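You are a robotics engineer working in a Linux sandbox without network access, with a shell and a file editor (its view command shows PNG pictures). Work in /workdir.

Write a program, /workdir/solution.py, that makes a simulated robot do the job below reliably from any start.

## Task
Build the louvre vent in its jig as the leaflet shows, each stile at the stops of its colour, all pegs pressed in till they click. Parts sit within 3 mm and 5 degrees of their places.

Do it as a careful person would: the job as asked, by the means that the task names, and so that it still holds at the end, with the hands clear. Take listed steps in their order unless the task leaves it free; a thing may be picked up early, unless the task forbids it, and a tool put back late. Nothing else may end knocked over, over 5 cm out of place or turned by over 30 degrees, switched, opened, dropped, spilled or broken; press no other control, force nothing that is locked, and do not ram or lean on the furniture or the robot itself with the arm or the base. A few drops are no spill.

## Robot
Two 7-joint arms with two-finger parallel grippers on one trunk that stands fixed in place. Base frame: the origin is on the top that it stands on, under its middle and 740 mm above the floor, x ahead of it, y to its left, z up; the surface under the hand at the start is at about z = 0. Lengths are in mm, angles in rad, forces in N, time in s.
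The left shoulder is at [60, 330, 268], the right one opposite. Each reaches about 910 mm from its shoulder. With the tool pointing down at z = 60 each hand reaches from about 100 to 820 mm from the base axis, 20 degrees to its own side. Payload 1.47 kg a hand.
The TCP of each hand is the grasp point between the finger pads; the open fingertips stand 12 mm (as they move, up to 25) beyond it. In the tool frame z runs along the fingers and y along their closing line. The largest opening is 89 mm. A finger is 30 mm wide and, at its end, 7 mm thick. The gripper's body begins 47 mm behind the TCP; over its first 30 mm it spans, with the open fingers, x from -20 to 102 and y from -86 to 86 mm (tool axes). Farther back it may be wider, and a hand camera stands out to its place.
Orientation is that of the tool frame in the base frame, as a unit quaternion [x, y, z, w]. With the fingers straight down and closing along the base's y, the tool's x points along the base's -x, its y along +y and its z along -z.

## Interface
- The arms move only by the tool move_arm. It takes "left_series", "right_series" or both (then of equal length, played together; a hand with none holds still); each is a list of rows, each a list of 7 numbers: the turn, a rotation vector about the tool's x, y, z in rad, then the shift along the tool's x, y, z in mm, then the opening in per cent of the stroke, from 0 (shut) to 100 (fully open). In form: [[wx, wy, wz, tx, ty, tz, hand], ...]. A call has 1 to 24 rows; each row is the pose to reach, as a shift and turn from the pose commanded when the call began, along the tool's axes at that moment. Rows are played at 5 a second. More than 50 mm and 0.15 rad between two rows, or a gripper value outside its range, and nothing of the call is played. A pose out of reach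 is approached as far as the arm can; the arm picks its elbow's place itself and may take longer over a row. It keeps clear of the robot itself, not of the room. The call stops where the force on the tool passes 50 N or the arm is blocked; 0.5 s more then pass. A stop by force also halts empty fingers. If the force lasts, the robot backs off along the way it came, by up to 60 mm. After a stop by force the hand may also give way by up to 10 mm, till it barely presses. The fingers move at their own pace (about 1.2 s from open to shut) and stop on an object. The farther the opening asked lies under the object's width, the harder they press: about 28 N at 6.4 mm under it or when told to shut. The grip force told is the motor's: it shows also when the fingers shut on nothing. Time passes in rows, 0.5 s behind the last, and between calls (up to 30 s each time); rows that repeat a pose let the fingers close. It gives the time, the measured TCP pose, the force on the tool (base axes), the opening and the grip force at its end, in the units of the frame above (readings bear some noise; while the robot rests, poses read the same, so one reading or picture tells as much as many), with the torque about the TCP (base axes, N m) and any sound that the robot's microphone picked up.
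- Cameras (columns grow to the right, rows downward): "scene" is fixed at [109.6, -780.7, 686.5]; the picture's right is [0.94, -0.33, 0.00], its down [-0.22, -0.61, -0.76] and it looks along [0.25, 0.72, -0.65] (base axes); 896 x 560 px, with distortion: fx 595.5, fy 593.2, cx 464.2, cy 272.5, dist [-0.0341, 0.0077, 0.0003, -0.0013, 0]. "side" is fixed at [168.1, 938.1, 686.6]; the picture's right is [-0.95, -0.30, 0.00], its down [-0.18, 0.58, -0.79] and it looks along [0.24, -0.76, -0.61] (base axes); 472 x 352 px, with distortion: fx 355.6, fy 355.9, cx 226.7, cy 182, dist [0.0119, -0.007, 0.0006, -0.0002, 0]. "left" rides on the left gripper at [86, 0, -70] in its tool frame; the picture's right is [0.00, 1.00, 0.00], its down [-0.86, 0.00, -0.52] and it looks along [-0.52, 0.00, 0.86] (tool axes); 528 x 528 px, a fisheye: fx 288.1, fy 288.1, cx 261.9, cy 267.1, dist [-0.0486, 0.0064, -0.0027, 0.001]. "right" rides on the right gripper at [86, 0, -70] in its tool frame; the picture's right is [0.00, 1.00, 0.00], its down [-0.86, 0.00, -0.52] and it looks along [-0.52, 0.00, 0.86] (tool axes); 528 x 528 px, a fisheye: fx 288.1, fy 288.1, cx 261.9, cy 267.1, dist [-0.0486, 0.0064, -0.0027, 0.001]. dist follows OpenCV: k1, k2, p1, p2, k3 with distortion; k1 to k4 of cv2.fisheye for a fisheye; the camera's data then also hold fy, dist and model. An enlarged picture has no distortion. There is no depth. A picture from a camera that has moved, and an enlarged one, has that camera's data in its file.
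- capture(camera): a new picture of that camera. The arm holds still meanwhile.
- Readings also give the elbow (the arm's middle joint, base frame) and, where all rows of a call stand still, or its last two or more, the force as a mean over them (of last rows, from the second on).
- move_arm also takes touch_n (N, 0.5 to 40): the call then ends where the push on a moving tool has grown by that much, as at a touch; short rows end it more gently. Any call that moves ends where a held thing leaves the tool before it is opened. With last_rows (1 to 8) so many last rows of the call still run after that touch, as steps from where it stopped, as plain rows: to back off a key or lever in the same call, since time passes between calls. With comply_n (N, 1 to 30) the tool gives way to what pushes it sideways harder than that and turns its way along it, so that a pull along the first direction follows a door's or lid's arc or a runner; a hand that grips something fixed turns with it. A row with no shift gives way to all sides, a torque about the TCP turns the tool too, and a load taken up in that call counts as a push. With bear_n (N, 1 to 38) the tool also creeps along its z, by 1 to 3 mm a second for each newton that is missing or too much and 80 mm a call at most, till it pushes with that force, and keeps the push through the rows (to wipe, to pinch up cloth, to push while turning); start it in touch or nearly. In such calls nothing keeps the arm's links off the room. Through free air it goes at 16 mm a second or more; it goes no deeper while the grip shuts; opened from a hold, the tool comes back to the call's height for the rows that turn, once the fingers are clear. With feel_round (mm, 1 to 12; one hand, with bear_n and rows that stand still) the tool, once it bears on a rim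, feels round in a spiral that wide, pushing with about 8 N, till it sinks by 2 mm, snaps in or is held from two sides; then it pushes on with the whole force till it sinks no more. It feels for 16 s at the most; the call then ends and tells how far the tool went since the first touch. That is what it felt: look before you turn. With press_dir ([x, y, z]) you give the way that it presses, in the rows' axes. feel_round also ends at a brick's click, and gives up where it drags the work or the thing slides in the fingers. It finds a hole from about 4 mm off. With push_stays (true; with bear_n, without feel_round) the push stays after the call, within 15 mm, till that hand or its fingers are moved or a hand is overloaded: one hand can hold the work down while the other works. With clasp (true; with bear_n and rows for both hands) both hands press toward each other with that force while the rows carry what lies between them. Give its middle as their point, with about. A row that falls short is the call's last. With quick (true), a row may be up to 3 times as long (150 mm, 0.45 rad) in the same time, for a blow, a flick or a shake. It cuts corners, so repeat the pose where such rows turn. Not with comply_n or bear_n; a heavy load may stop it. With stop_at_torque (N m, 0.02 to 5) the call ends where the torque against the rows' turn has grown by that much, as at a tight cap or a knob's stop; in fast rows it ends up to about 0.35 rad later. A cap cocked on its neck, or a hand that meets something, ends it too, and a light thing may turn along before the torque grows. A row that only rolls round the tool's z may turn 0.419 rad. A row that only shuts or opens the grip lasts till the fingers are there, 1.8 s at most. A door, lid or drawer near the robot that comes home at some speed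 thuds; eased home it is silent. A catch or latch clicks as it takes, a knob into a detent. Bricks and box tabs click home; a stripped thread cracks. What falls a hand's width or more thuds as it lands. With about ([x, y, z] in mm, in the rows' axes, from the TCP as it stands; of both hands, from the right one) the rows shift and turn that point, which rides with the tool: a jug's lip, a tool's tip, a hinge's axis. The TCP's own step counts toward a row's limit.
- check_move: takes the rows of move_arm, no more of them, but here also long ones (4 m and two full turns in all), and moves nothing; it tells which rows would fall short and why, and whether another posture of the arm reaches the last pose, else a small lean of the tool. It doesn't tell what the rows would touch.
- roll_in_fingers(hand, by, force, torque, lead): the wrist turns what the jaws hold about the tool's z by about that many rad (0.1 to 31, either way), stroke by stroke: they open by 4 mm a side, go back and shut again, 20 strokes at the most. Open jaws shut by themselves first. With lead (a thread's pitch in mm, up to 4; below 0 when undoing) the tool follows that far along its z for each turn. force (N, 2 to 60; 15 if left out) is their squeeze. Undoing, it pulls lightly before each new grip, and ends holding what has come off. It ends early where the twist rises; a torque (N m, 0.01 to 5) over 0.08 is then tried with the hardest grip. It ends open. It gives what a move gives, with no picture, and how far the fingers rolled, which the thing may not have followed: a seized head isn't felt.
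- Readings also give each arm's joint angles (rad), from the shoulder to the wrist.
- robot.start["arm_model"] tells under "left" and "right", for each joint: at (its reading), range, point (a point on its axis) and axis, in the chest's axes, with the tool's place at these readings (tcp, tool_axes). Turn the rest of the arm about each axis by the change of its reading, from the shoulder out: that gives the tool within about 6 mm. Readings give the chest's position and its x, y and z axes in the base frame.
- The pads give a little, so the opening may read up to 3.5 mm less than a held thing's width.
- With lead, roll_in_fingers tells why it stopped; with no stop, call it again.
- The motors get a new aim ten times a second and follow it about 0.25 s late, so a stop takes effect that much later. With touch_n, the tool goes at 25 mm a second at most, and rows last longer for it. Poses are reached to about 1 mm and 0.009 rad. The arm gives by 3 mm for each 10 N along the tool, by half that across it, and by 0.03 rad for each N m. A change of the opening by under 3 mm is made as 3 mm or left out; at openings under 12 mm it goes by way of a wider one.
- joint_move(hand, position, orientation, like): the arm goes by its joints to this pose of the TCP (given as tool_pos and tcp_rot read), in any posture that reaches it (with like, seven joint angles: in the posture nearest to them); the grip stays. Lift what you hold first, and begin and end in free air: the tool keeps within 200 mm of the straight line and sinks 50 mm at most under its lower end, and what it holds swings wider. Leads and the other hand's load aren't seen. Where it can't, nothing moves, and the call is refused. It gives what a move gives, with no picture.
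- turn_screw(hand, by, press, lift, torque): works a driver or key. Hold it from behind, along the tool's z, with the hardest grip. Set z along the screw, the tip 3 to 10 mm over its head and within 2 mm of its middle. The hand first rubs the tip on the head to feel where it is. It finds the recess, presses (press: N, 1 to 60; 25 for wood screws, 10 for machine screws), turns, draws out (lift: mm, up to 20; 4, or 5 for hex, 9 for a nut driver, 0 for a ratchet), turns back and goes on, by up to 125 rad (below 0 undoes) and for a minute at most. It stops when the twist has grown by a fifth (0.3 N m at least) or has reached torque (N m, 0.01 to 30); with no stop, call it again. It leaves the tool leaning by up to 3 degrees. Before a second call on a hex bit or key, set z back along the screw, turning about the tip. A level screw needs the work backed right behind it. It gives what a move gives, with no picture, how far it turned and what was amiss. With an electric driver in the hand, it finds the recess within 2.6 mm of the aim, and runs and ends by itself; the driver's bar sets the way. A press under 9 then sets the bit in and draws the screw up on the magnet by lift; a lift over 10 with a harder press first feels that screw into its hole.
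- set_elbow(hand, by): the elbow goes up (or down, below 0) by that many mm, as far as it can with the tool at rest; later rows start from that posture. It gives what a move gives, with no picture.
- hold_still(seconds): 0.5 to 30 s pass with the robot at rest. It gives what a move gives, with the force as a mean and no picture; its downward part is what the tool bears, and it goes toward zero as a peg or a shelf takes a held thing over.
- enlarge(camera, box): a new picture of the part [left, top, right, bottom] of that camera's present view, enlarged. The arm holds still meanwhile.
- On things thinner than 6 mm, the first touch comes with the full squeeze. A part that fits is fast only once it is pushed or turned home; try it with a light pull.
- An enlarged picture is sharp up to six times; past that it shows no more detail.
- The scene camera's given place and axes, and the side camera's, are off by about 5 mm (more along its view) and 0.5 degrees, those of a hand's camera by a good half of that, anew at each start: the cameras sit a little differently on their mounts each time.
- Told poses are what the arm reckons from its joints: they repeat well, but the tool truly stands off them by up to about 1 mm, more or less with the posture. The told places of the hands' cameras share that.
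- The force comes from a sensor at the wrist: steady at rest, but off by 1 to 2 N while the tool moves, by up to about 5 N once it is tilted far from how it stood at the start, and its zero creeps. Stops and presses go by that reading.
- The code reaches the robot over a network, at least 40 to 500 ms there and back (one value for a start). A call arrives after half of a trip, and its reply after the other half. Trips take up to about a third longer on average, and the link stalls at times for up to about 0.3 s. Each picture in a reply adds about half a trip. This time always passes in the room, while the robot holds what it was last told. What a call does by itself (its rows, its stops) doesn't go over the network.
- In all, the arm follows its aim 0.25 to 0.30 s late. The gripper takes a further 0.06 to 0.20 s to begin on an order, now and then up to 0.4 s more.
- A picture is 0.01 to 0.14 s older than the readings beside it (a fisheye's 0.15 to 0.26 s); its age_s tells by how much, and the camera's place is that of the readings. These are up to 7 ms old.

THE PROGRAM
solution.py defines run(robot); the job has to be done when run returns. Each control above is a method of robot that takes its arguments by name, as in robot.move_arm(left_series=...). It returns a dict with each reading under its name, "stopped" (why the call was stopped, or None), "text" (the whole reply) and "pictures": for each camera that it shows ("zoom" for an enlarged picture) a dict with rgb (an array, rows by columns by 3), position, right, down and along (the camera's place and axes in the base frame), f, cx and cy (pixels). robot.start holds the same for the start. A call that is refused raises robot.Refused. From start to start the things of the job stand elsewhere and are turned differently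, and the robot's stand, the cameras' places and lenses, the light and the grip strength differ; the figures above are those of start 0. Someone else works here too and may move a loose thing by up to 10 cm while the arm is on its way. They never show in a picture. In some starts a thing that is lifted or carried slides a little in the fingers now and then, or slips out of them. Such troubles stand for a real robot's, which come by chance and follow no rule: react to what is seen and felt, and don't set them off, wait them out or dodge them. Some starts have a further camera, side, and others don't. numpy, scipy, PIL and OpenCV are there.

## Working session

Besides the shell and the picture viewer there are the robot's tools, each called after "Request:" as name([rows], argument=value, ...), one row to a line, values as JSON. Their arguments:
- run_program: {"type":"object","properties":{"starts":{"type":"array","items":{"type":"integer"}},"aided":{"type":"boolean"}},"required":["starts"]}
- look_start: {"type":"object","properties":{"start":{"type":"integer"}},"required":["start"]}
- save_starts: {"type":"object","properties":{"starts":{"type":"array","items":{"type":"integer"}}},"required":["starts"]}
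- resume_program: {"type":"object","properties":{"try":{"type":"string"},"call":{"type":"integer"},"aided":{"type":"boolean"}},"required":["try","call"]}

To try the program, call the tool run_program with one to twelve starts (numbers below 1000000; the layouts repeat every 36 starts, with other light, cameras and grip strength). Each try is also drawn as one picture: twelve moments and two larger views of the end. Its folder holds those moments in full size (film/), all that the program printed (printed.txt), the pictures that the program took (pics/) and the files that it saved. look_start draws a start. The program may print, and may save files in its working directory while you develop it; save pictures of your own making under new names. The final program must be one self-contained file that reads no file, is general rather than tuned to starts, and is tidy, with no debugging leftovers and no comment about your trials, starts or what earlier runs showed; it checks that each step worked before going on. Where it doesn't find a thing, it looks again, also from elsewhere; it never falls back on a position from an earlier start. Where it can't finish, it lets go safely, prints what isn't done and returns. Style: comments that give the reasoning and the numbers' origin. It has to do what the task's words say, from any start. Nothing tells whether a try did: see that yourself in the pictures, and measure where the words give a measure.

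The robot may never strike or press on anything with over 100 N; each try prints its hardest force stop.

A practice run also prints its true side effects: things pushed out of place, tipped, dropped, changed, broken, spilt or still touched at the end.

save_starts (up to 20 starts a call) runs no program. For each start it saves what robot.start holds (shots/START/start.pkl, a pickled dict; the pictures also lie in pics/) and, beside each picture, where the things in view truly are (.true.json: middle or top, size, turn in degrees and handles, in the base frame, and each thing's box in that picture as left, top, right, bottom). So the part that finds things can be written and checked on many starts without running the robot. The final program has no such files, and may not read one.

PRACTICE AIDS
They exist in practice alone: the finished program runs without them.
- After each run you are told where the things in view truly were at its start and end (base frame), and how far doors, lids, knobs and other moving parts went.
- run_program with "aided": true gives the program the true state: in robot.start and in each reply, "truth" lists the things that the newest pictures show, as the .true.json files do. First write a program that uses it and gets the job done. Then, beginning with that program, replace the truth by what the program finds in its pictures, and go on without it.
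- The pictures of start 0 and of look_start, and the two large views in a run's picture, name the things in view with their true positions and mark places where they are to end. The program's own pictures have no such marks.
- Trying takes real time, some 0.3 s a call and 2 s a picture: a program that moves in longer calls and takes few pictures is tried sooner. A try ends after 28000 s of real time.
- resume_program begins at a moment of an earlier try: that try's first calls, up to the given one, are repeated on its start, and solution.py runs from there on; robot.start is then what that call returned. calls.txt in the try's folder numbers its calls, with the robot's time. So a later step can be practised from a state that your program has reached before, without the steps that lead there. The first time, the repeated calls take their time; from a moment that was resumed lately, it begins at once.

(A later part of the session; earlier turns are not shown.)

```bash
cd /workdir; sed -n 1,290p src/f_bench.py
```

```text
# ---------------------------------------------------------------------------------------------
# The bench: what stands on it, and how a hand gets about without touching it
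# ---------------------------------------------------------------------------------------------

class Thing:
    def __init__(self, shape, place, fixed=False):
        self.shape, self.place = shape, place
        self.fixed = fixed      # part of the room, or already in its place in the vent
        self.clicked = False
        self.views = []         # of a thing that rests at an unknown height and tilt: where it was found

    @property
    def middle(self):
        return apply(self.place, self.shape.middle)

    @property
    def top(self):
        """The level of the face that is up; at its middle, if the thing is tilted."""
        return self.middle[2] + ((self.shape.body(1e4) - self.shape.middle) @ upward(self.place)).max()

    @property
    def standing(self):
        return self.place[2, 2] > 0.9

    def solids(self, grow=0.0):
        return self.shape.solids(self.place, grow)


# How a thing can rest: its pose but for x, y and yaw, the height of its top, and the share of its
# edges that a true find shows (look-alikes stay below it).
Rest = namedtuple("Rest", "pose top share")
RESTS = {
    RED_STILE: [Rest(np.eye(4), 40, 0.6)],
    BLUE_STILE: [Rest(np.eye(4), 40, 0.6)],
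    RAIL: [Rest(np.eye(4), 40, 0.62)],
    SLAT: [Rest(shift(z=30), 52, 0.55)],
    BLOCK: [Rest(np.eye(4), BLOCK_TOP, 0.6)],
    BEAD: [Rest(np.eye(4), 12, 0.65)],
    CORNER_PEG: [Rest(shift(z=5) @ turn(EY, np.pi / 2) @ shift(z=-27), 5, 0.52)],
    BUTTON_PEG: [Rest(shift(7, 0, 7.85) @ turn(EY, np.radians(79)) @ shift(z=-26), 6, 0.52),    # on tip and head
                 Rest(shift(7, 0, 8) @ turn(EY, np.pi / 2) @ shift(z=-26), 8, 0.52)],           # on its head's side
}


def on_its_side(shape, half_width, roll=np.pi / 2):
    return Rest(shift(z=half_width) @ turn(EX, roll) @ shift(z=-shape.middle[2]), 2 * half_width, 0.58)


FALLEN = {shape: rests[:1] for shape, rests in RESTS.items()}       # how it can rest after a fall
FALLEN[SLAT] = [on_its_side(SLAT, 4), Rest(shift(z=18), 40, 0.58)]
FALLEN[RAIL].append(on_its_side(RAIL, 15))
for stile in (RED_STILE, BLUE_STILE):
    FALLEN[stile] += [on_its_side(stile, 16), on_its_side(stile, 16, -np.pi / 2)]
LEVELS = (0, PLATE, 24, 38, FRAME_TOP, FRAME_TOP + 12)      # tops that a part may fall on
KIT = {RED_STILE: 1, BLUE_STILE: 1, RAIL: 2, SLAT: 5, BLOCK: 1, BEAD: 2, CORNER_PEG: 4, BUTTON_PEG: 4}


def on_side(place):
    return abs(place[2, 1]) > 0.8


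def in_axes_of(place, turns, shifts):
    """A spread that is given about and along the bench's axes, in the axes of a thing."""
    mix = place[:3, :3].T ** 2
    return np.sqrt(np.r_[mix @ np.square(turns), mix @ np.square(shifts)])


class Bench:
    def __init__(self, robot):
        self.both = [Arm(robot, side) for side in ("right", "left")]
        self.arms = self.both           # those that can work at the jig
        self.back = np.inf              # the hands keep in front of this x
        self.active = None
        self.things = []

    def all(self, shape, fixed=None):
        return [thing for thing in self.things if thing.shape is shape and fixed in (None, thing.fixed)]

    def solids(self, *but, seen=np.eye(4)):
        """The boxes of all things but some, for what they hide. seen is where the jig appears."""
        return [(seen @ middle, half) for thing in self.things if thing not in but and thing.shape is not POST
                for middle, half in thing.solids(-0.25)]

    # ----- Getting about

    def room(self, tool, gap, but=None, load=()):
        """How far the hand, and the boxes that it carries, stay from all other things."""
        boxes = [*hand_boxes(gap), *load]
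        middles = np.array([(tool @ middle)[:3, 3] for middle, _ in boxes])
        spans = np.array([np.abs((tool @ middle)[:3, :3]) @ half for middle, half in boxes])
        # Only the fingers may come down to the bench itself.
        room = min(60, (middles - spans)[4:, 2].min(), self.back - (middles + spans)[:, 0].max())
        for thing in self.things:
            if thing is not but and np.linalg.norm(thing.place[:3, 3] - tool[:3, 3]) < thing.shape.radius + 330:
                centre = apply(inv(tool), thing.place[:3, 3])[None]
                near = [one for one in (load if thing.shape is POST else boxes)
                        if distances(centre, [one])[0] < thing.shape.radius + room]
                if near:
                    room = min(room, distances(apply(inv(tool) @ thing.place, thing.shape.skin), near).min())
                if near and room < 12:      # a finger's corner may point between the skin's points
                    room = min(room, distances(apply(tool, finger_corners(gap)), thing.solids()).min())
        return room

    def peg_routes(self, arm, goal, load):
        """A peg that slips out must neither fall between the slats nor roll far. So it is carried
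        round the vent, not over it, and as low as things allow."""
        def tip(tool):
            return (tool @ inv(arm.grip))[:3, 3]

        parts, lines = np.linspace(0, 1, 20), []
        ring = [(x, y) for x in (-140, 140) for y in (-165, 165, tip(goal)[1])]
        for vias in itertools.chain(*(itertools.permutations(ring, count) for count in range(3))):
            corners = np.array([tip(arm.aimed)[:2], *vias, tip(goal)[:2]])
            marks = np.r_[0, np.cumsum(np.linalg.norm(np.diff(corners, axis=0), axis=1))]
            line = np.array([np.interp(parts * marks[-1], marks, values) for values in corners.T]).T
            over_vent = ramp((np.abs(line) - (107, 132)).max(1), 25, -25).mean()
            lines.append((marks[-1] * (1 + 6 * over_vent), len(lines), line))
        turning = [arm.blend(arm.aimed, goal, part) for part in parts]
        for _, _, line in sorted(lines)[:3]:
            level = [pose((*spot, 0) - tip(tool)) @ tool for spot, tool in zip(line, turning)]
            heights = [next((z for z in range(25, 200, 15) if self.room(shift(z=z) @ tool, arm.gap, arm.load, load) >= 20),
                            np.inf) for tool in level]
            if max(heights) < np.inf:
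                way = [shift(z=z) @ tool for z, tool in zip(ndimage.maximum_filter1d(heights, 3), level)]
                if max(map(arm.strain, way)) < np.inf:
                    yield way + [goal]

    def routes(self, arm, goal, gap):
        """Ways up, across and down: first the low ones that keep 25 mm from everything, then the freest."""
        load = arm.load.shape.solids(inv(arm.grip)) if arm.load else ()
        start, tight = arm.aimed, []
        if apart(start, goal) < 12 and angle_apart(start, goal) < 0.1:
            yield [goal]
        if arm.load and isinstance(arm.load.shape, Peg):
            yield from self.peg_routes(arm, goal, load)
        for height, round_about in itertools.product((110, 140, 170, 230, 340), (False, True)):
            way = [shift(z=max(0, height - end[2, 3])) @ end for end in (start, goal)]
            if round_about:
                way.insert(1, arm.detour(*way))
            steps = arm.between(way, 35, 0.3)[:-1]
            room = min([self.room(tool, gap, arm.load, load) for tool in steps], default=60)
            cramped = min([np.hypot(*arm.posture(tool)[3][:2]) for tool in steps], default=200) < 172
            way = [tool for tool in way if apart(tool, start) > 1 and apart(tool, goal) > 1] + [goal]
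            if room >= 25 and not cramped:
                yield way
            else:
                tight.append((min(room, 25) - 10 * cramped, -len(tight), way))
        tight.sort(reverse=True)
        yield from (way for room, _, way in tight if room >= min(8, tight[0][0]))

    def travel(self, arm, goal, opening=None):
        self.use(arm)
        for _ in range(3):
            routes = self.routes(arm, goal, max(arm.gap, opening or 0))
            first = next(routes)
            way = next(filter(arm.can_follow, itertools.chain([first], routes)), first)
            arm.sweep(*way, goal, opening=opening)      # the last pose twice, to come to rest
            if arm.stopped:
                raise Trouble(f"the {arm.side} hand was stopped on its way: {arm.stopped}")
            arm.raise_elbow()
            if apart(arm.tool, goal) < 2.5 and angle_apart(arm.tool, goal) < 0.03:
                return
        raise Trouble(f"the {arm.side} hand fell short of its aim")

    def park(self, arm):
        """Out to the arm's own side, 330 mm up: higher than the leaflets, clear of the other arm."""
        bearing = 1.0 if arm.side == "left" else -1.0
        goal = inv(arm.origin) @ flat(*arm.told_shoulder[:2], 330, bearing) @ shift(330) @ HALF_TURN @ DOWN
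        for _ in range(3):
            if apart(arm.tool, goal) > 20:
                routes = self.routes(arm, goal, arm.gap)
                first = next(routes)
                arm.sweep(*next(filter(arm.can_follow, itertools.chain([first], routes)), first))
                arm.raise_elbow()

    def use(self, arm):
        """One arm works at a time."""
        if arm is not self.active:
            for other in self.both:
                if other is not arm:
                    self.park(other)
            self.active = arm

    def view_pose(self, arm, point, distance, yaw, slant):
        """The camera looks at the point from that far, slant rad off the plumb line."""
        tool = turn(EZ, yaw) @ turn(EY, np.arctan2(-arm.camera[0, 2], arm.camera[2, 2]) - slant) @ DOWN
        return pose(point - distance * (tool @ arm.camera)[:3, 2] - (tool @ arm.camera)[:3, 3]) @ tool

    def look_over(self, point, height):
        """Bring a camera over a point, or as near to that as a hand gets. Returns its arm, or None."""
        options = []
        for arm, yaw, back in itertools.product(self.arms, np.arange(12) * np.pi / 6, (0, 70, 140, 210)):
            spot = point[:2] + back * unit(arm.shoulder[:2] + (380, 0) - point[:2])
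            # The hand hides what lies far toward the fingers, so the point is kept 12 degrees
            # from the camera's plumb line.
            tool = flat(*spot, height + CAMERA_AT[2], yaw) @ shift(CAMERA_AT[0] - 0.2 * height) @ DOWN
            cost = arm.strain(tool) + back / 25 + 2.5 * (arm is not self.active) + angle_apart(arm.tool, tool) / 4
            options.append((cost, len(options), arm, tool))
        for cost, _, arm, tool in sorted(options):
            if cost < np.inf and self.room(tool, FULL_GAP) > 25:
                self.use(arm)
                if arm.reaches([tool]):
                    self.travel(arm, tool, FULL_GAP)
                    return arm
        return None

    # ----- The jig, and each camera's calibration on it

    def jig_views(self):
        """The pictures from the start, then new ones from high up, near and far from each shoulder."""
        for arm in self.arms:
            yield arm.first_view
        for arm, (x, y) in itertools.product(self.arms, ((340, -200), (340, 100), (480, -100))):
            side = 1 if arm.side == "left" else -1
            self.travel(arm, flat(*(arm.shoulder[:2] + (x, y * side)), 380, np.pi) @ DOWN, FULL_GAP)
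            yield arm.look()

    def find_jig(self):
        """From here on, all poses are in the jig's frame."""
        for view in self.jig_views():
            plan = Plan(view, view.eye + 100 * view.frame[:3, 2], 420, PLATE, 2.0)
            for guess in itertools.islice(plan.search(JIG, np.eye(4), 0.04), 2):
                guess = max(guess, guess @ HALF_TURN, key=lambda place: plan.looks_like(JIG, place, np.mean))
                place, share = fit([view], JIG, guess, [0.005, 0.005, 0.04, 5, 5, 4], 5)
                if share > 0.55 and plan.looks_like(JIG, place, np.mean) > 0.3:
                    origin = flat(*place[:2, 3], 0, yaw_of(place))
                    for arm in self.arms:
                        arm.origin = origin
                    feet = [(0, 0)] + [arm.told_shoulder[:2] for arm in self.arms]
                    self.things = [Thing(JIG, np.eye(4), True)]
                    self.things += [Thing(POST, inv(origin) @ shift(*foot), True) for foot in feet]
                    return
        raise Trouble("the jig was not found")

    def find_leaflet(self):
        """It is the one tall thing near the work. Until it is found, the hands stay above it."""
        for spot in ((60, 0), (100, -150), (100, 150)):
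            arm = self.look_over(np.array(spot, float), 420)
            if arm is None:
                continue
            view = arm.look()
            plan = Plan(view, (150, spot[1]), 400, 0, 3.0)
            for guess in itertools.islice(plan.search(LEAFLET, np.eye(4), 0.03), 3):
                place, share = fit([view], LEAFLET, guess, [0.002, 0.03, 0.04, 20, 20, 1], 18)
                if share > 0.78:
                    self.things.append(Thing(LEAFLET, place, True))
                    self.back = place[0, 3] + LEAFLET_FOOT      # a wall stands somewhere behind it
                    return
        raise Trouble("the leaflet was not found")

    def calibrate(self, arm):
        """The camera's true place on the hand, and the jig's in this arm's reckoning.

        The jig is measured from several sides and slants. Only the right camera place makes all
        these measurements agree. False if the arm does not get to enough of these views.
        """
        outward = np.arctan2(*-arm.shoulder[1::-1]) + np.pi
        cameras, jigs = [], []
        for twist, slant in ((1.7, 0.15), (1.7, 0.85), (0, 0.55), (0, 0.1), (-1.7, 0.15), (-1.7, 0.85)):
            tools = [self.view_pose(arm, PLATE * EZ + np.r_[out * unit(-arm.shoulder[:2]), 0], 270, outward + twist, slant)
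                     for out in (0, 50, -50, 100)]
            tool = min(tools, key=arm.strain)
            if arm.strain(tool) == np.inf or self.room(tool, FULL_GAP) < 25:
                continue
            self.use(arm)
            if not arm.reaches([tool]):
                continue
            self.travel(arm, tool, FULL_GAP)
            view, others = arm.look(), self.solids(*self.all(JIG))
            place, _ = fit([view], JIG, np.eye(4), [0.02] * 3 + [8] * 3, 10, others)
            place, share = fit([view], JIG, place, [0.02] * 3 + [8] * 3, 2, others)
            if share > 0.45:
                cameras.append(view.told)
                jigs.append(inv(view.frame) @ place)
        if len(jigs) < 4:
            return False

        def misses(twelve):
            mount, origin = from_six(twelve[:6]), arm.origin @ from_six(twelve[6:])
            errors = [to_six(inv(origin) @ camera @ mount @ jig) / ([0.002] * 3 + [0.4] * 3)
                      for camera, jig in zip(cameras, jigs)]
            return np.concatenate([*errors, twelve[:6] / ([0.006] * 3 + [4] * 3)])

        twelve = np.zeros(12)
        for loss in ("soft_l1", "cauchy"):      # the second all but ignores a view that was misread
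            twelve = optimize.least_squares(misses, twelve, x_scale=([0.01] * 3 + [1] * 3) * 2, loss=loss, f_scale=2).x
        arm.mount, arm.origin = from_six(twelve[:6]), arm.origin @ from_six(twelve[6:])
        note("calib", arm.side, len(jigs), twelve[:3] * 1000, twelve[3:6], twelve[6:9] * 1000, twelve[9:], np.abs(misses(np.r_[twelve[:6], np.zeros(6)]))[:-6].reshape(-1, 6).max(1))
        return True
```

```bash
cd /workdir; sed -n 291,510p src/f_bench.py
```

```text
    # ----- The loose parts

    def guesses_for(self, view, thing):
        """Poses near a resting thing's own to start fits from, since a fit may catch a wrong edge."""
        shape = thing.shape
        if not isinstance(shape, Peg):
            return [thing.place @ shift(y=aside) for aside in (0, 3.5, -3.5, 7, -7)]
        if thing.standing or thing.views:
            return [thing.place @ shift(x, y) for x, y in itertools.product((0, 2.5, -2.5), repeat=2)]
        # A lying peg rolls, and its shadow is as dark as itself: it is searched for anew.
        plan, middle = Plan(view, thing.middle, 1.1 * shape.length, thing.middle[2], 0.6), shift(z=shape.length / 2)
        finds = []
        for rest in RESTS[shape]:
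            places = itertools.islice(plan.search(shape, rest.pose, 0.07), 4)
            finds += [place @ middle for place in places if apart(place @ middle, thing.place @ middle) < 15][:1]
        if shape is CORNER_PEG:     # its two ends look much alike
            finds += [place @ turn(EX, np.pi) for place in finds]
        return [place @ shift(y=aside) @ turn(EX, swing) @ inv(middle)
                for aside in (0, 1.3, -1.3, 2.6, -2.6) for swing in (0, 0.08, -0.08) for place in finds] or [thing.place]

    def measure(self, view, thing, reach, widely=False, but=None):
        """Fit a resting thing anew. Returns its pose and the share of its edges that were found."""
        spin = min(0.1, reach / thing.shape.radius)
        in_hole = isinstance(thing.shape, Peg) and thing.standing
        tilt, rise = (0.1, 6) if thing.views else (0.05, 2) if in_hole else (0.01, 1)
        spread = in_axes_of(thing.place, (tilt, tilt, spin), (reach, reach, rise))
        if thing.shape is SLAT and thing.standing and not thing.views:
            spread[[0, 1, 5]] = 0.06, 0, 1.5        # its slot in the rack lets it lean, but holds it level
        guesses = self.guesses_for(view, thing) if widely else [thing.place]
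        views = [view] + [other for other in thing.views if other is not view]
        return best_fit(views, thing.shape, guesses, spread, reach, self.solids(thing, but))

    def overlaps(self, shape, place, depth=1.5):
        points = apply(place, shape.skin)
        return [thing for thing in self.things
                if (thing.shape, shape) != (RACK, SLAT) and (distances(points, thing.solids()) < -depth).mean() > 0.03]

    def look_at(self, arm, thing):
        if isinstance(thing.shape, Peg):
            return arm.look(apply(thing.place, thing.shape.body(1e4) * 1.3))
        return arm.look()

    def search(self, arm, view, shape, centre, radius):
        """Add to the known things what the view shows of this shape."""
        small = isinstance(shape, Peg)
        for rest in RESTS[shape]:
            plan, known = Plan(view, centre, radius, rest.top, 1.25 if small else 2.0), self.solids()
            guesses = (Thing(shape, guess) for guess in plan.search(shape, rest.pose, 0.13 if small else 0.04))
            guesses = (thing for thing in itertools.islice(guesses, 60)
                       if not hidden(np.array([[*thing.middle[:2], rest.top]]), view.eye, known)[0])
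            finds = []
            for thing in itertools.islice(guesses, KIT[shape] + 4):
                thing.place, share = self.measure(view, thing, 2.0 if small else 5.0)
                looks = plan.looks_like(shape, thing.place)
                in_sight = view.sees(apply(thing.place, shape.skin)).mean()
                note("cand", shape.name, thing.middle, share, looks, in_sight) if share > 0.4 and looks > 0.1 else 0
                if share > (0.42 if small else rest.share) and looks > 0.25 and in_sight > 0.85 and thing.middle[0] < self.back:
                    finds.append((share + looks / 4, len(finds), thing))
            for _, _, thing in sorted(finds, reverse=True):
                if len(self.all(shape)) == KIT[shape] or self.overlaps(shape, thing.place):
                    continue
                if small:
                    # A peg is only some 30 pixels long, and shadows pass for one. Enlarged, they don't.
                    close = self.look_at(arm, thing)
                    thing.place, share = self.measure(close, thing, 1.5, widely=True)
                    note("close", thing.middle, share)
                    show(close, [thing], "close")
                    if share < rest.share or self.overlaps(shape, thing.place):
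                        continue
                self.things.append(thing)

    def fallen_guesses(self, view, shape, centre):
        """The likeliest poses for each way in which the shape can rest, at each level."""
        small, known = isinstance(shape, Peg), [(middle, half + 2) for middle, half in self.solids()]
        for rest, level in itertools.product(FALLEN[shape], LEVELS):
            plan = Plan(view, centre, 150 + shape.radius, level + rest.top, 1.25 if small else 2.0)
            places = itertools.islice(plan.search(shape, shift(z=level) @ rest.pose, 0.13 if small else 0.04), 30)
            yield from itertools.islice((place for place in places if not hidden(
                np.array([[*apply(place, shape.middle)[:2], plan.z + 3]]), view.eye, known)[0]),
                1 + KIT[shape] - len(self.all(shape)))

    def settle(self, thing):
        """Fit a long thing to all its views: one view leaves open how high it lies and how it is tilted."""
        ray, along = unit(thing.middle - thing.views[-1].eye), thing.place[:3, 0]
        top = pose((*thing.middle[:2], thing.top))
        swings = [0 * along] + [a * swing for swing in (0.15 * np.cross(EZ, along), 0.4 * along) for a in (-1, 1)]
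        guesses = [pose(far * ray) @ top @ turn(swing) @ inv(top) @ thing.place
                   for swing in swings for far in (0, 9, -9)]
        spread = in_axes_of(thing.place, (0.2, 0.2, 0.06), (6, 6, 10))
        thing.place = best_fit(thing.views, thing.shape, guesses, spread, 5.0, self.solids())[0]
        thing.place, share = fit(thing.views, thing.shape, thing.place, spread, 3.0, self.solids())
        return share

    def search_fallen(self, arm, views, shape, centre, hints):
        """Add what may have come to rest anywhere near centre: on its side, or on other things.
        hints are poses in a seat or a slot that it may have dropped into."""
        small, view, rough = isinstance(shape, Peg), views[-1], []
        hints = [hint for hint in hints if view.sees(hint[None, :3, 3])[0]]
        for guess in hints + list(self.fallen_guesses(view, shape, centre)):
            thing = Thing(shape, guess)
            thing.views = [view]
            thing.place, share = self.measure(view, thing, 2.0 if small else 6.0)
            mark = share + self.colour_mark(view, thing) / 3
            if share > 0.3 and self.could_rest(thing, hints, 9):
                rough.append((mark, len(rough), thing))
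        finds, tried = [], []
        for _, _, thing in sorted(rough, reverse=True):
            corners = apply(thing.place, shape.body(1e4))
            if len(tried) == 10 or any(np.linalg.norm(corners[:, None] - other, axis=2).min(1).max() < 5 for other in tried):
                continue
            tried.append(corners)
            if small:
                thing.views = [self.look_at(arm, thing)]
                thing.place, share = self.measure(thing.views[0], thing, 1.5, widely=True)
            else:
                thing.views = list(views)
                share = self.settle(thing)
            looks = self.colour_mark(view, thing)
            note("fallen", shape.name, to_six(thing.place), share, looks, self.could_rest(thing, hints, 3.5))
            if share > 0.5 and looks > 0.2 and self.could_rest(thing, hints, 3.5):
                finds.append((share + looks / 3, len(finds), thing))
        for rank, (mark, _, thing) in enumerate(sorted(finds, reverse=True)):
            # More than one is missing where the rack was moved; then all of them show equally well.
            if shape in self.missing(KIT) and (not rank or mark > 0.9 and not self.overlaps(shape, thing.place)):
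                self.things.append(thing)
                show(thing.views[-1], [thing], "fallen")

    def colour_mark(self, view, thing):
        if isinstance(thing.shape, Peg) and thing.standing:
            return 0.5      # its colours do not show from above
        plan = Plan(view, thing.middle, thing.shape.radius + 40, thing.top, 1.25 if isinstance(thing.shape, Peg) else 2.0)
        return plan.looks_like(thing.shape, thing.place, np.mean)

    def could_rest(self, thing, hints, slack):
        """Whether the thing is borne by something and sunk into nothing, within slack mm."""
        points, sunk = apply(thing.place, thing.shape.skin), self.overlaps(thing.shape, thing.place, slack)
        if any(apart(thing.place, hint) < 8 and abs(thing.place[:3, 2] @ hint[:3, 2]) > 0.97 for hint in hints):
            # Holes and grooves are not left out of the boxes, so a part in its seat overlaps them.
            return not any(other.shape is thing.shape for other in sunk)
        lowest = points[:, 2].min()
        return not sunk and lowest > -slack and min(lowest, distances(points, self.solids()).min()) < slack

    def search_block(self):
        """Which pegs stand in the block's holes."""
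        for block in self.all(BLOCK):
            arm = self.look_over(block.middle, 210)
            view = arm.look(np.vstack([apply(shift(z=z) @ block.place, BLOCK.body(1e4)) for z in (0, 38)]))
            block.place = max((self.measure(view, Thing(BLOCK, block.place @ spin), 4.0, but=block) for spin in (np.eye(4), HALF_TURN)),
                              key=lambda result: result[1])[0]
            top = np.median(view.brightness(apply(block.place, [(x, 0, BLOCK_TOP) for x in BLOCK_HOLES])))
            for x, y in itertools.product(BLOCK_HOLES, (18, -18)):
                foot = block.place @ shift(x, y, BLOCK_FLOOR)
                # A pale peg fills its hole with light; a black one shows by its outline.
                light = np.median(view.brightness(apply(foot, lattice(box(-2, 2, -2, 2, 12, 12), 2)))) / top
                share = fit([view], BUTTON_PEG, foot, [0.03, 0.03, 0, 0.7, 0.7, 0.7], 1.5, block.solids(-0.25))[1]
                shape = CORNER_PEG if y > 0 and light > 0.45 else BUTTON_PEG if share > 0.5 else None
                note("hole", x, y, light, share)
                if shape in self.missing(KIT) and self.overlaps(shape, foot) in ([], [block]):
                    self.things.append(Thing(shape, foot))

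    def missing(self, shapes):
        return [shape for shape in shapes if len(self.all(shape)) < KIT[shape]]

    def survey(self, shapes, near, height, looks):
        """Look over a point, then over the bench round it, until nothing of these shapes is missing."""
        grid = np.array(list(itertools.product((-120, 60, 240), (-440, -250, 0, 250, 440))), float)
        near = np.array(near[:2], float)
        spots = sorted((spot for spot in grid if np.linalg.norm(spot - near) > 60),
                       key=lambda spot: np.linalg.norm(spot - near))
        for spot in [near, *spots][:looks]:
            if not self.missing(shapes):
                break
            arm = self.look_over(spot, height)
            view = arm and arm.look()
            for shape in self.missing(shapes) if arm else ():
                self.search(arm, view, shape, spot, 1.1 * height)

    def find_again(self, lost, hints):
        """Look for a thing that was moved or fell: from above its last place, then from round about."""
        shape, count = lost.shape, len(self.all(lost.shape))
        if isinstance(shape, Peg) and lost.standing and distances(lost.place[None, :3, 3], [
                one for block in self.all(BLOCK) for one in block.solids()])[0] < 0:
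            # It stood in the block, which may have been moved with all that stands in it.
            self.things = [thing for thing in self.things if thing.shape is not BLOCK
                           and (thing.fixed or not isinstance(thing.shape, Peg) or not thing.standing)]
            self.survey([BLOCK], lost.middle, 300, 5)
            self.search_block()
        views = []
        for aside in ((-60, 50), (20, -30), (-70, -110), (70, 110), (-130, 60), (90, -120)):
            arm = len(self.all(shape)) <= count and self.look_over(lost.middle[:2] + aside, 270)
            if not arm:
                continue
            view = arm.look()
            views = [*views[-1:], view]
            # Whatever moved this thing may have moved its neighbours.
            for thing in [thing for thing in self.things if not thing.fixed and apart(thing.place, lost.place) < 160]:
                if (not (isinstance(thing.shape, Peg) and thing.standing) and thing.shape is not BLOCK
                        and view.sees(apply(thing.place, thing.shape.skin)).all() and not self.confirm(arm, thing, 2.0, view=view)):
                    self.things.remove(thing)
            for other in self.missing(KIT):
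                if other is not shape or isinstance(shape, Peg):
                    self.search(arm, view, other, lost.middle, 300)
            # A long part's height takes two views to tell; a peg's shows by its size when enlarged.
            if len(self.all(shape)) <= count and (len(views) > 1 or isinstance(shape, Peg)):
                self.search_fallen(arm, views, shape, lost.middle, hints)

    def confirm(self, arm, thing, reach, widely=False, view=None):
        """Measure a resting thing from where the hand is. False if it is not there any more."""
        if view is None or isinstance(thing.shape, Peg):
            view = self.look_at(arm, thing)
        place, share = self.measure(view, thing, reach, widely)
        if thing.views:     # they help to place it, but only the new view tells that it is still there
            share = fit([view], thing.shape, place, np.zeros(6), reach, self.solids(thing))[1]
        note("confirm", thing.shape.name, arm.side, share, to_six(inv(thing.place) @ place))
        show(view, [Thing(thing.shape, place)], "take")
        if share > (0.3 if thing.shape is CORNER_PEG else 0.5):
            thing.place = place
            return True
        return False
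```

```bash
cd /workdir; sed -n 1,330p src/g_steps.py
```

```text
# ---------------------------------------------------------------------------------------------
# Grips: the tool's pose in a thing's frame. The fingers always close along the thing's y.
# ---------------------------------------------------------------------------------------------

Grip = namedtuple("Grip", "tool width opening cost")
SLAT_ASIDE = 50.0       # a slat's end is as pale as lit wood, so it is looked at this far out, over the bench
SHALLOW = 37.5          # a slat held by its width is let go this short, or a finger would meet the next slat


def fingers_at(point, yaw, lean, width):
    """The tool that closes square to yaw, leans toward yaw, and has its fingertips' lowest edge
    level with the point. Both ways round: with the camera behind and in front."""
    ends = shift(*point) @ turn(EZ, yaw) @ shift(z=15 * abs(np.sin(lean))) @ turn(EY, lean)
    return [ends @ flip @ DOWN @ shift(z=-fingertip(width)) for flip in (np.eye(4), HALF_TURN)]


def bar_grips(thing):
    """From above and across a long part: by its middle, or off it and leaning where room is short."""
    shape, top, back = thing.shape, np.eye(4), 0
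    # Its width between the pads, the fingertips' level in it, the play round it when they open,
    # and how far from its middle it can be held.
    width, level, play, furthest = {RED_STILE: (32, 18, 14, 60), BLUE_STILE: (32, 18, 14, 60), RAIL: (30, 27, 14, 45),
                                    BEAD: (32, 1.8, 14, 75), SLAT: (8, 2, 8.5, 40)}[shape]
    if on_side(thing.place):
        top = pose(shape.middle) @ turn(EX, -np.sign(thing.place[2, 1]) * np.pi / 2)
        width, level, play = (44, -2.4, 12) if shape is SLAT else (40, width / 2 - 9, 14)
    elif shape is SLAT:
        back = 12       # so that the camera looks along its top edge, not at its end face
    grips = []
    for along, lean, spare in itertools.product(np.linspace(-furthest, furthest, 5), (0, -0.25, 0.25), (play, 5)):
        cost = abs(along) / 30 + abs(lean) * 8 + 3 * (spare < play)
        grips += [Grip(top @ tool @ shift(-back), width, width + spare, cost)
                  for tool in fingers_at((along, 0, level), 0, lean, width)]
    return grips


def standing_grips(peg):
    """From above, by the top of a peg that stands in a hole."""
    level = peg.shape.length - 11
    return [Grip(tool, peg.shape.width, peg.shape.width + 10, abs(lean) * 8)
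            for yaw, lean in itertools.product(np.arange(6) * np.pi / 6, (0, -0.25, 0.25))
            for tool in fingers_at((0, 0, level), yaw, lean, peg.shape.width)]


def free_length(grip, gap):
    """How deep a held peg can go into its hole before a finger lands beside it."""
    return apply(grip, finger_corners(gap))[:, 2].min()


def lying_grips(peg):
    """Across a lying peg and leaning toward its top, so that a leaning hand can stand it up.
    The fingertips' edge crosses its axis 10 mm from its top; the rest is free to go in."""
    point, axis = apply(peg.place, (peg.shape.length - 10) * EZ), peg.place[:3, 2]
    yaw, level, width = np.arctan2(axis[1], axis[0]), peg.shape.lowest(peg.place) + 1.5, peg.shape.width
    grips = []
    for lean, spare in itertools.product((0.97, 0.85, 0.72, 0.6), (10, 5)):
        # The fingertips' lowest corner is at level, and the crossing that far up along their edge.
        up = min((point[2] - level) / np.sin(lean), 30)
        middle = flat(*point[:2], level, yaw) @ shift((up - 15) * np.cos(lean))
        tool = inv(peg.place) @ fingers_at(middle[:3, 3], yaw, lean, width)[0]
        short = max(0, PEG_DEPTH[peg.shape] - 9 - free_length(tool, width))     # of the hole's tight part
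        grips.append(Grip(tool, width, width + spare, abs(0.85 - lean) * 4 + (spare < 10) + short))
    return grips


def fitting_grips(thing):
    """The grips with which a part can go into its seat."""
    if isinstance(thing.shape, Peg):
        return standing_grips(thing) if thing.standing else lying_grips(thing)
    return [] if on_side(thing.place) and thing.shape is not SLAT else bar_grips(thing)


def carrying_grips(thing):
    """All the grips with which a part can at least be moved.

    A lying peg may touch a wall. Then the very edges of the pads have to do: across its thick
    end, across its shaft alone, or on its two ends.
    """
    if not isinstance(thing.shape, Peg):
        return bar_grips(thing)
    if thing.standing:
        return []
    peg, axis, level = thing.shape, thing.place[:3, 2], thing.shape.lowest(thing.place) + 1.2
    holds = [(peg.length - 7 + along, 0, 0, peg.width, abs(along) / 8) for along in (0, -12, 12)]
    holds += [(along, 0, 0, 2 * peg.profile[1, 1], 2) for along in (8, 0)]
    holds += [(peg.length / 2, aside, np.pi / 2, peg.length, 2.5 + abs(aside) / 8) for aside in (0, -9, 9)]
    grips = []
    for (along, aside, across, width, cost), lean, (askew, spare, extra) in itertools.product(
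            holds, (0, -0.3, 0.3, -0.55, 0.55), ((0, 10, 0), (0, 5, 1), (0.45, 11, 5), (-0.45, 11, 5))):
        if askew and across:
            continue        # pads that come askew turn a peg by its sides, but squeeze it out by its ends
        yaw = np.arctan2(axis[1], axis[0]) + across + askew
        point = apply(flat(*apply(thing.place, along * EZ)[:2], level, yaw), aside * EX)
        tools = [inv(thing.place) @ tool for tool in fingers_at(point, yaw, lean, width)]
        if distances(apply(inv(tools[0]), peg.skin), hand_boxes(width + spare)).min() > 1:
            grips += [Grip(tool, width, width + spare, cost + extra + abs(lean) * 4) for tool in tools]
    return grips


def pressing_grips(peg):
    """The shut fingertips on a peg's top."""
    return [Grip(tool @ shift(z=15 * abs(np.tan(lean))), 0, 0, abs(lean) * 16)
            for yaw, lean in itertools.product(np.arange(6) * np.pi / 6, (0, -0.2, 0.2))
            for tool in fingers_at((0, 0, peg.shape.length), yaw, lean, 0)]


def squared(measured, planned):
    """The grip once the pads have shut: they centre a thing and turn it parallel to themselves."""
    closing = planned[:3, 1]
    position = measured[:3, 3] + closing * (closing @ (planned[:3, 3] - measured[:3, 3]))
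    return pose(position) @ turn(np.cross(measured[:3, 1], closing)) @ pose(rotation=measured[:3, :3])


def turns_of(shape, seat):
    """All the poses in which a part fills its seat."""
    count = 12 if isinstance(shape, Peg) else 2 if shape.symmetric else 1
    poses = [seat @ turn(EZ, 2 * np.pi * k / count) for k in range(count)]
    return poses + [place @ turn(EY, np.pi) for place in poses if shape is SLAT]


def tipped(shape, place, taken):
    """The pose in which to let go of a thing, so that it comes to rest at place.

    The hand stays on the face that was up when the thing was taken. If that face has to end at
    the side, the thing is stood on its far lower edge, just past its balance, and topples.
    """
    face = place[:3, 1] * np.sign(taken[2, 1]) if on_side(taken) else place[:3, 2] * np.sign(taken[2, 2])
    if isinstance(shape, Peg) or face[2] > 0.5:
        return place
    corners = apply(place, shape.body(1e4))
    pivot = corners[np.argmin(corners @ (face + EZ))]
    # A rail balances at 0.6 rad, a stile at 0.7, a slat at 1.4.
    return pose(pivot) @ turn(np.cross(face, EZ), 0.8 if shape is SLAT else 0.52) @ pose(-pivot) @ place


class Job(Bench):
    def __init__(self, robot):
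        super().__init__(robot)
        self.lost = []              # things that went missing, each with the poses it may be in
        self.seat = np.eye(4)       # where the part of the present step is to go
        self.choice = None          # the arm and the grip that were last planned,
        self.failed = Counter()     # and how often each such choice has failed in the present step

    # ----- Taking

    def awkward(self, arm, tool, gap, thing):
        strain = arm.strain(tool)
        room = self.room(tool, gap, thing) if strain < np.inf else 0
        return strain + max(0, 5 - room) if room > 0.5 else np.inf

    def seat_for(self, arm, thing, grip, width, seats):
        """Of the seats, the one that this arm serves best with this grip; None if there is none."""
        costs = [self.awkward(arm, seat @ grip, width + 6, thing) for seat in seats]
        for k in np.argsort(costs)[:3]:
            tool = seats[k] @ grip
            hover = shift(z=15) @ tool @ shift(SLAT_ASIDE * (thing.shape is SLAT), 0, -70)
            if costs[k] < np.inf and arm.reaches([hover, shift(z=-6) @ tool]):
                return seats[k]
        return None

    def plan(self, thing, grips, seats):
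        """An arm, a grip with which it can take the thing, and one of the seats that it can
        then bring it to. None if there are none."""
        options = []
        for arm, (k, grip) in itertools.product(self.arms, enumerate(grips)):
            failures = 3 * self.failed[arm, k] + sum(n for (other, _), n in self.failed.items() if other is arm)
            cost = grip.cost + failures + (arm is not self.active)
            bound = cost + arm.strain(thing.place @ grip.tool) + min(arm.strain(seat @ grip.tool) for seat in seats)
            options.append((bound, len(options), cost, arm, k))
        # Room is slow to reckon, so it is added only for options that could still be the best.
        checked = []
        for bound, order, cost, arm, k in sorted(options) + [(np.inf, 0, 0, None, 0)]:
            while checked and min(checked)[0] <= bound:
                checked.sort()
                self.choice = best_arm, best = checked.pop(0)[2:]
                self.use(best_arm)
                tool = thing.place @ grips[best].tool
                if best_arm.reaches([tool @ shift(z=-70), tool]):
                    seat = self.seat_for(best_arm, thing, grips[best].tool, grips[best].width, seats)
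                    if seat is not None:
                        return best_arm, grips[best], seat
            if bound == np.inf:
                return None
            cost += self.awkward(arm, thing.place @ grips[k].tool, grips[k].opening, thing)
            if cost < np.inf:
                cost += min(self.awkward(arm, seat @ grips[k].tool, grips[k].width + 6, thing) for seat in seats)
            if cost < np.inf:
                checked.append((cost, order, arm, k))

    def lose(self, thing, *hints):
        """Forget where a thing is. It will be looked for before the next part is taken."""
        rises = (-14, -4) if isinstance(thing.shape, Peg) else range(0, 41, 8) if thing.shape is SLAT else (0, 8)
        self.things.remove(thing)
        self.lost.append((thing, [*hints, *(self.seat @ shift(z=rise) for rise in rises)]))

    def grasp(self, thing, arm, grip):
        """Look at the thing from 70 mm before it, feel the way down, look again and grip."""
        note("take", to_six(grip.tool), grip[1:])
        name = thing.shape.name
        self.travel(arm, thing.place @ grip.tool @ shift(z=-70), grip.opening)
        if not self.confirm(arm, thing, 1.5 if thing.shape is BUTTON_PEG else 4.0, widely=True):
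            self.lose(thing)
            raise Gone(f"the {name} is not where it was seen")
        tool = thing.place @ grip.tool
        arm.move(tool @ shift(z=-45), tool, tool, touch_n=6)
        if apart(arm.tool, tool) > 2.5 or not self.confirm(arm, thing, 1.0):
            arm.move(tool @ shift(z=-70))
            self.lose(thing, thing.place)
            raise Trouble(f"the {name} did not come between the fingers")
        arm.set_gap(0)
        if not grip.width - 4.5 < arm.gap < grip.width + 2:
            arm.set_gap(grip.opening)
            arm.move(tool @ shift(z=-70))
            self.lose(thing, thing.place)
            raise Trouble(f"the {name} was not gripped")
        arm.load, arm.width, arm.taken_from, thing.views = thing, arm.gap, thing.place, []
        arm.grip = squared(inv(thing.place) @ arm.tool, grip.tool)

    def take(self, thing, arm, grip):
        self.grasp(thing, arm, grip)
        in_slot = thing.shape is SLAT and not on_side(thing.place)
        arm.move(pose((50 * thing.place[:3, 2]) if in_slot else 35 * EZ) @ arm.aimed, stride=12)

    def fetch(self, shape, seat):
        """Take a loose part. Returns the arm, and the seat turned as suits that arm."""
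        self.seat = seat
        while self.lost:
            self.find_again(*self.lost.pop())
        for height in (300, 220):
            if not self.all(shape, False):
                self.survey([shape], (0, 0), height, 16)
        loose = sorted(self.all(shape, False), key=lambda thing: (not thing.views, apart(thing.place, seat)))
        if not loose:
            raise Stuck(f"no {shape.name} was found")
        for thing in loose:
            if shape is SLAT and thing.place[2, 2] < 0:     # it is the same upside down
                thing.place = thing.place @ turn(EY, np.pi)
            shallow = shape is SLAT and on_side(thing.place)
            seats = turns_of(shape, seat @ shift(z=SHALLOW * shallow))
            for moved in (False, True):
                choice = self.plan(thing, fitting_grips(thing), seats)
                if choice:
                    self.take(thing, *choice[:2])
                    return choice[0], choice[2]
                if moved or not self.move_clear(thing):
                    break
        raise Trouble(f"no hand can bring the {shape.name} to its place")

    # ----- Laying things aside

    def free_places(self, thing, taken):
        """Places on the bare bench where the thing can lie, and from which it can go to its seat."""
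        shape = thing.shape
        rest = pose(rotation=taken[:3, :3]) if isinstance(shape, Peg) else np.eye(4)
        if shape is SLAT:
            rest = turn(EX, np.pi / 2 if taken[2, 1] > 0 else -np.pi / 2)
        rest = shift(*-apply(rest, shape.middle)[:2], -shape.lowest(rest)) @ rest
        grips = fitting_grips(Thing(shape, rest))
        grips = [grip for grip in grips if grip.cost == min(other.cost for other in grips)]
        others = [one for other in self.things if other is not thing for one in other.solids()]
        spots = np.array(list(itertools.product(range(-160, 121, 40), range(-440, 441, 40), [10])), float)
        clear = np.minimum(distances(spots, others) - min(shape.radius, 60), 60) - np.linalg.norm(spots, axis=1) / 20
        places = [flat(*spot[:2], 0, yaw) @ rest for spot in spots[np.argsort(-clear)[:20]] for yaw in np.arange(8) * np.pi / 4]
        seats, good = turns_of(shape, self.seat), []
        for place in sorted(places, key=lambda place: apart(place, thing.place)):
            cost, _, grip = min((arm.strain(place @ grip.tool) + min(arm.strain(seat @ grip.tool) for seat in seats), k, grip)
                                for k, (arm, grip) in enumerate(itertools.product(self.arms, grips)))
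            if (cost < 6 and distances(apply(place, shape.body(10)), others).min() > 20
                    and self.room(place @ grip.tool, grip.opening, thing) > 12):
                good.append(place)
            if len(good) > 15:
                break
        return good

    def let_go(self, arm):
        thing = arm.load
        thing.place = arm.tool @ inv(arm.grip)
        arm.load = None
        arm.set_gap(arm.width + 7)
        arm.move(arm.aimed @ shift(z=-25), stride=12)

    def lay_down(self, arm, place, hover=35):
        """Set the load down by touch, so that it comes to rest at place."""
        thing, release = arm.load, tipped(arm.load.shape, place, arm.taken_from)
        self.travel(arm, shift(z=hover) @ release @ arm.grip)
        arm.move(shift(z=-2) @ release @ arm.grip, stride=5, touch_n=5)
        self.let_go(arm)
        thing.place = place
        if release is not place:
            self.lose(thing)        # where it toppled to has to be seen

    def move_clear(self, thing):
        """Lay a thing somewhere better, if no hand can grip it as its seat needs. False if that fails too."""
        grips = carrying_grips(thing)
        places = self.free_places(thing, thing.place) if grips else []
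        releases = [tipped(thing.shape, place, thing.place) for place in places]
        choice = places and self.plan(thing, grips, releases)
        if choice:
            arm, grip, release = choice
            self.take(thing, arm, grip)
            self.lay_down(arm, next(place for place, other in zip(places, releases) if other is release))
            if thing not in self.things:
                raise Gone(f"the {thing.shape.name} had to be turned upright")
        return bool(choice)

    def unload(self):
        """Get the hands empty after a trouble."""
        for arm in self.both:
            thing = arm.load
            if thing and arm.gap < arm.width - 3:
                thing.place, arm.load = arm.tool @ inv(arm.grip), None
                self.lose(thing, arm.taken_from)
                arm.move(arm.aimed @ shift(z=-40), stride=12)
            elif thing and isinstance(thing.shape, Peg) and arm.taken_from[2, 2] > 0.9:
                self.lay_down(arm, arm.taken_from)      # back into its hole: on the bench it would roll
            elif thing:
                arm.move(shift(z=50) @ arm.aimed)
                places = self.free_places(thing, arm.taken_from)
                releases = [tipped(thing.shape, place, arm.taken_from) for place in places]
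                release = self.seat_for(arm, thing, arm.grip, arm.width, releases)
                if release is None:
                    raise Stuck(f"there is no room to lay the {thing.shape.name} down")
                self.lay_down(arm, next(place for place, other in zip(places, releases) if other is release), 60)

    # ----- Putting

    def vent(self):
        """The jig and all that is built into it so far, as one shape."""
        vent = Shape("vent")
```

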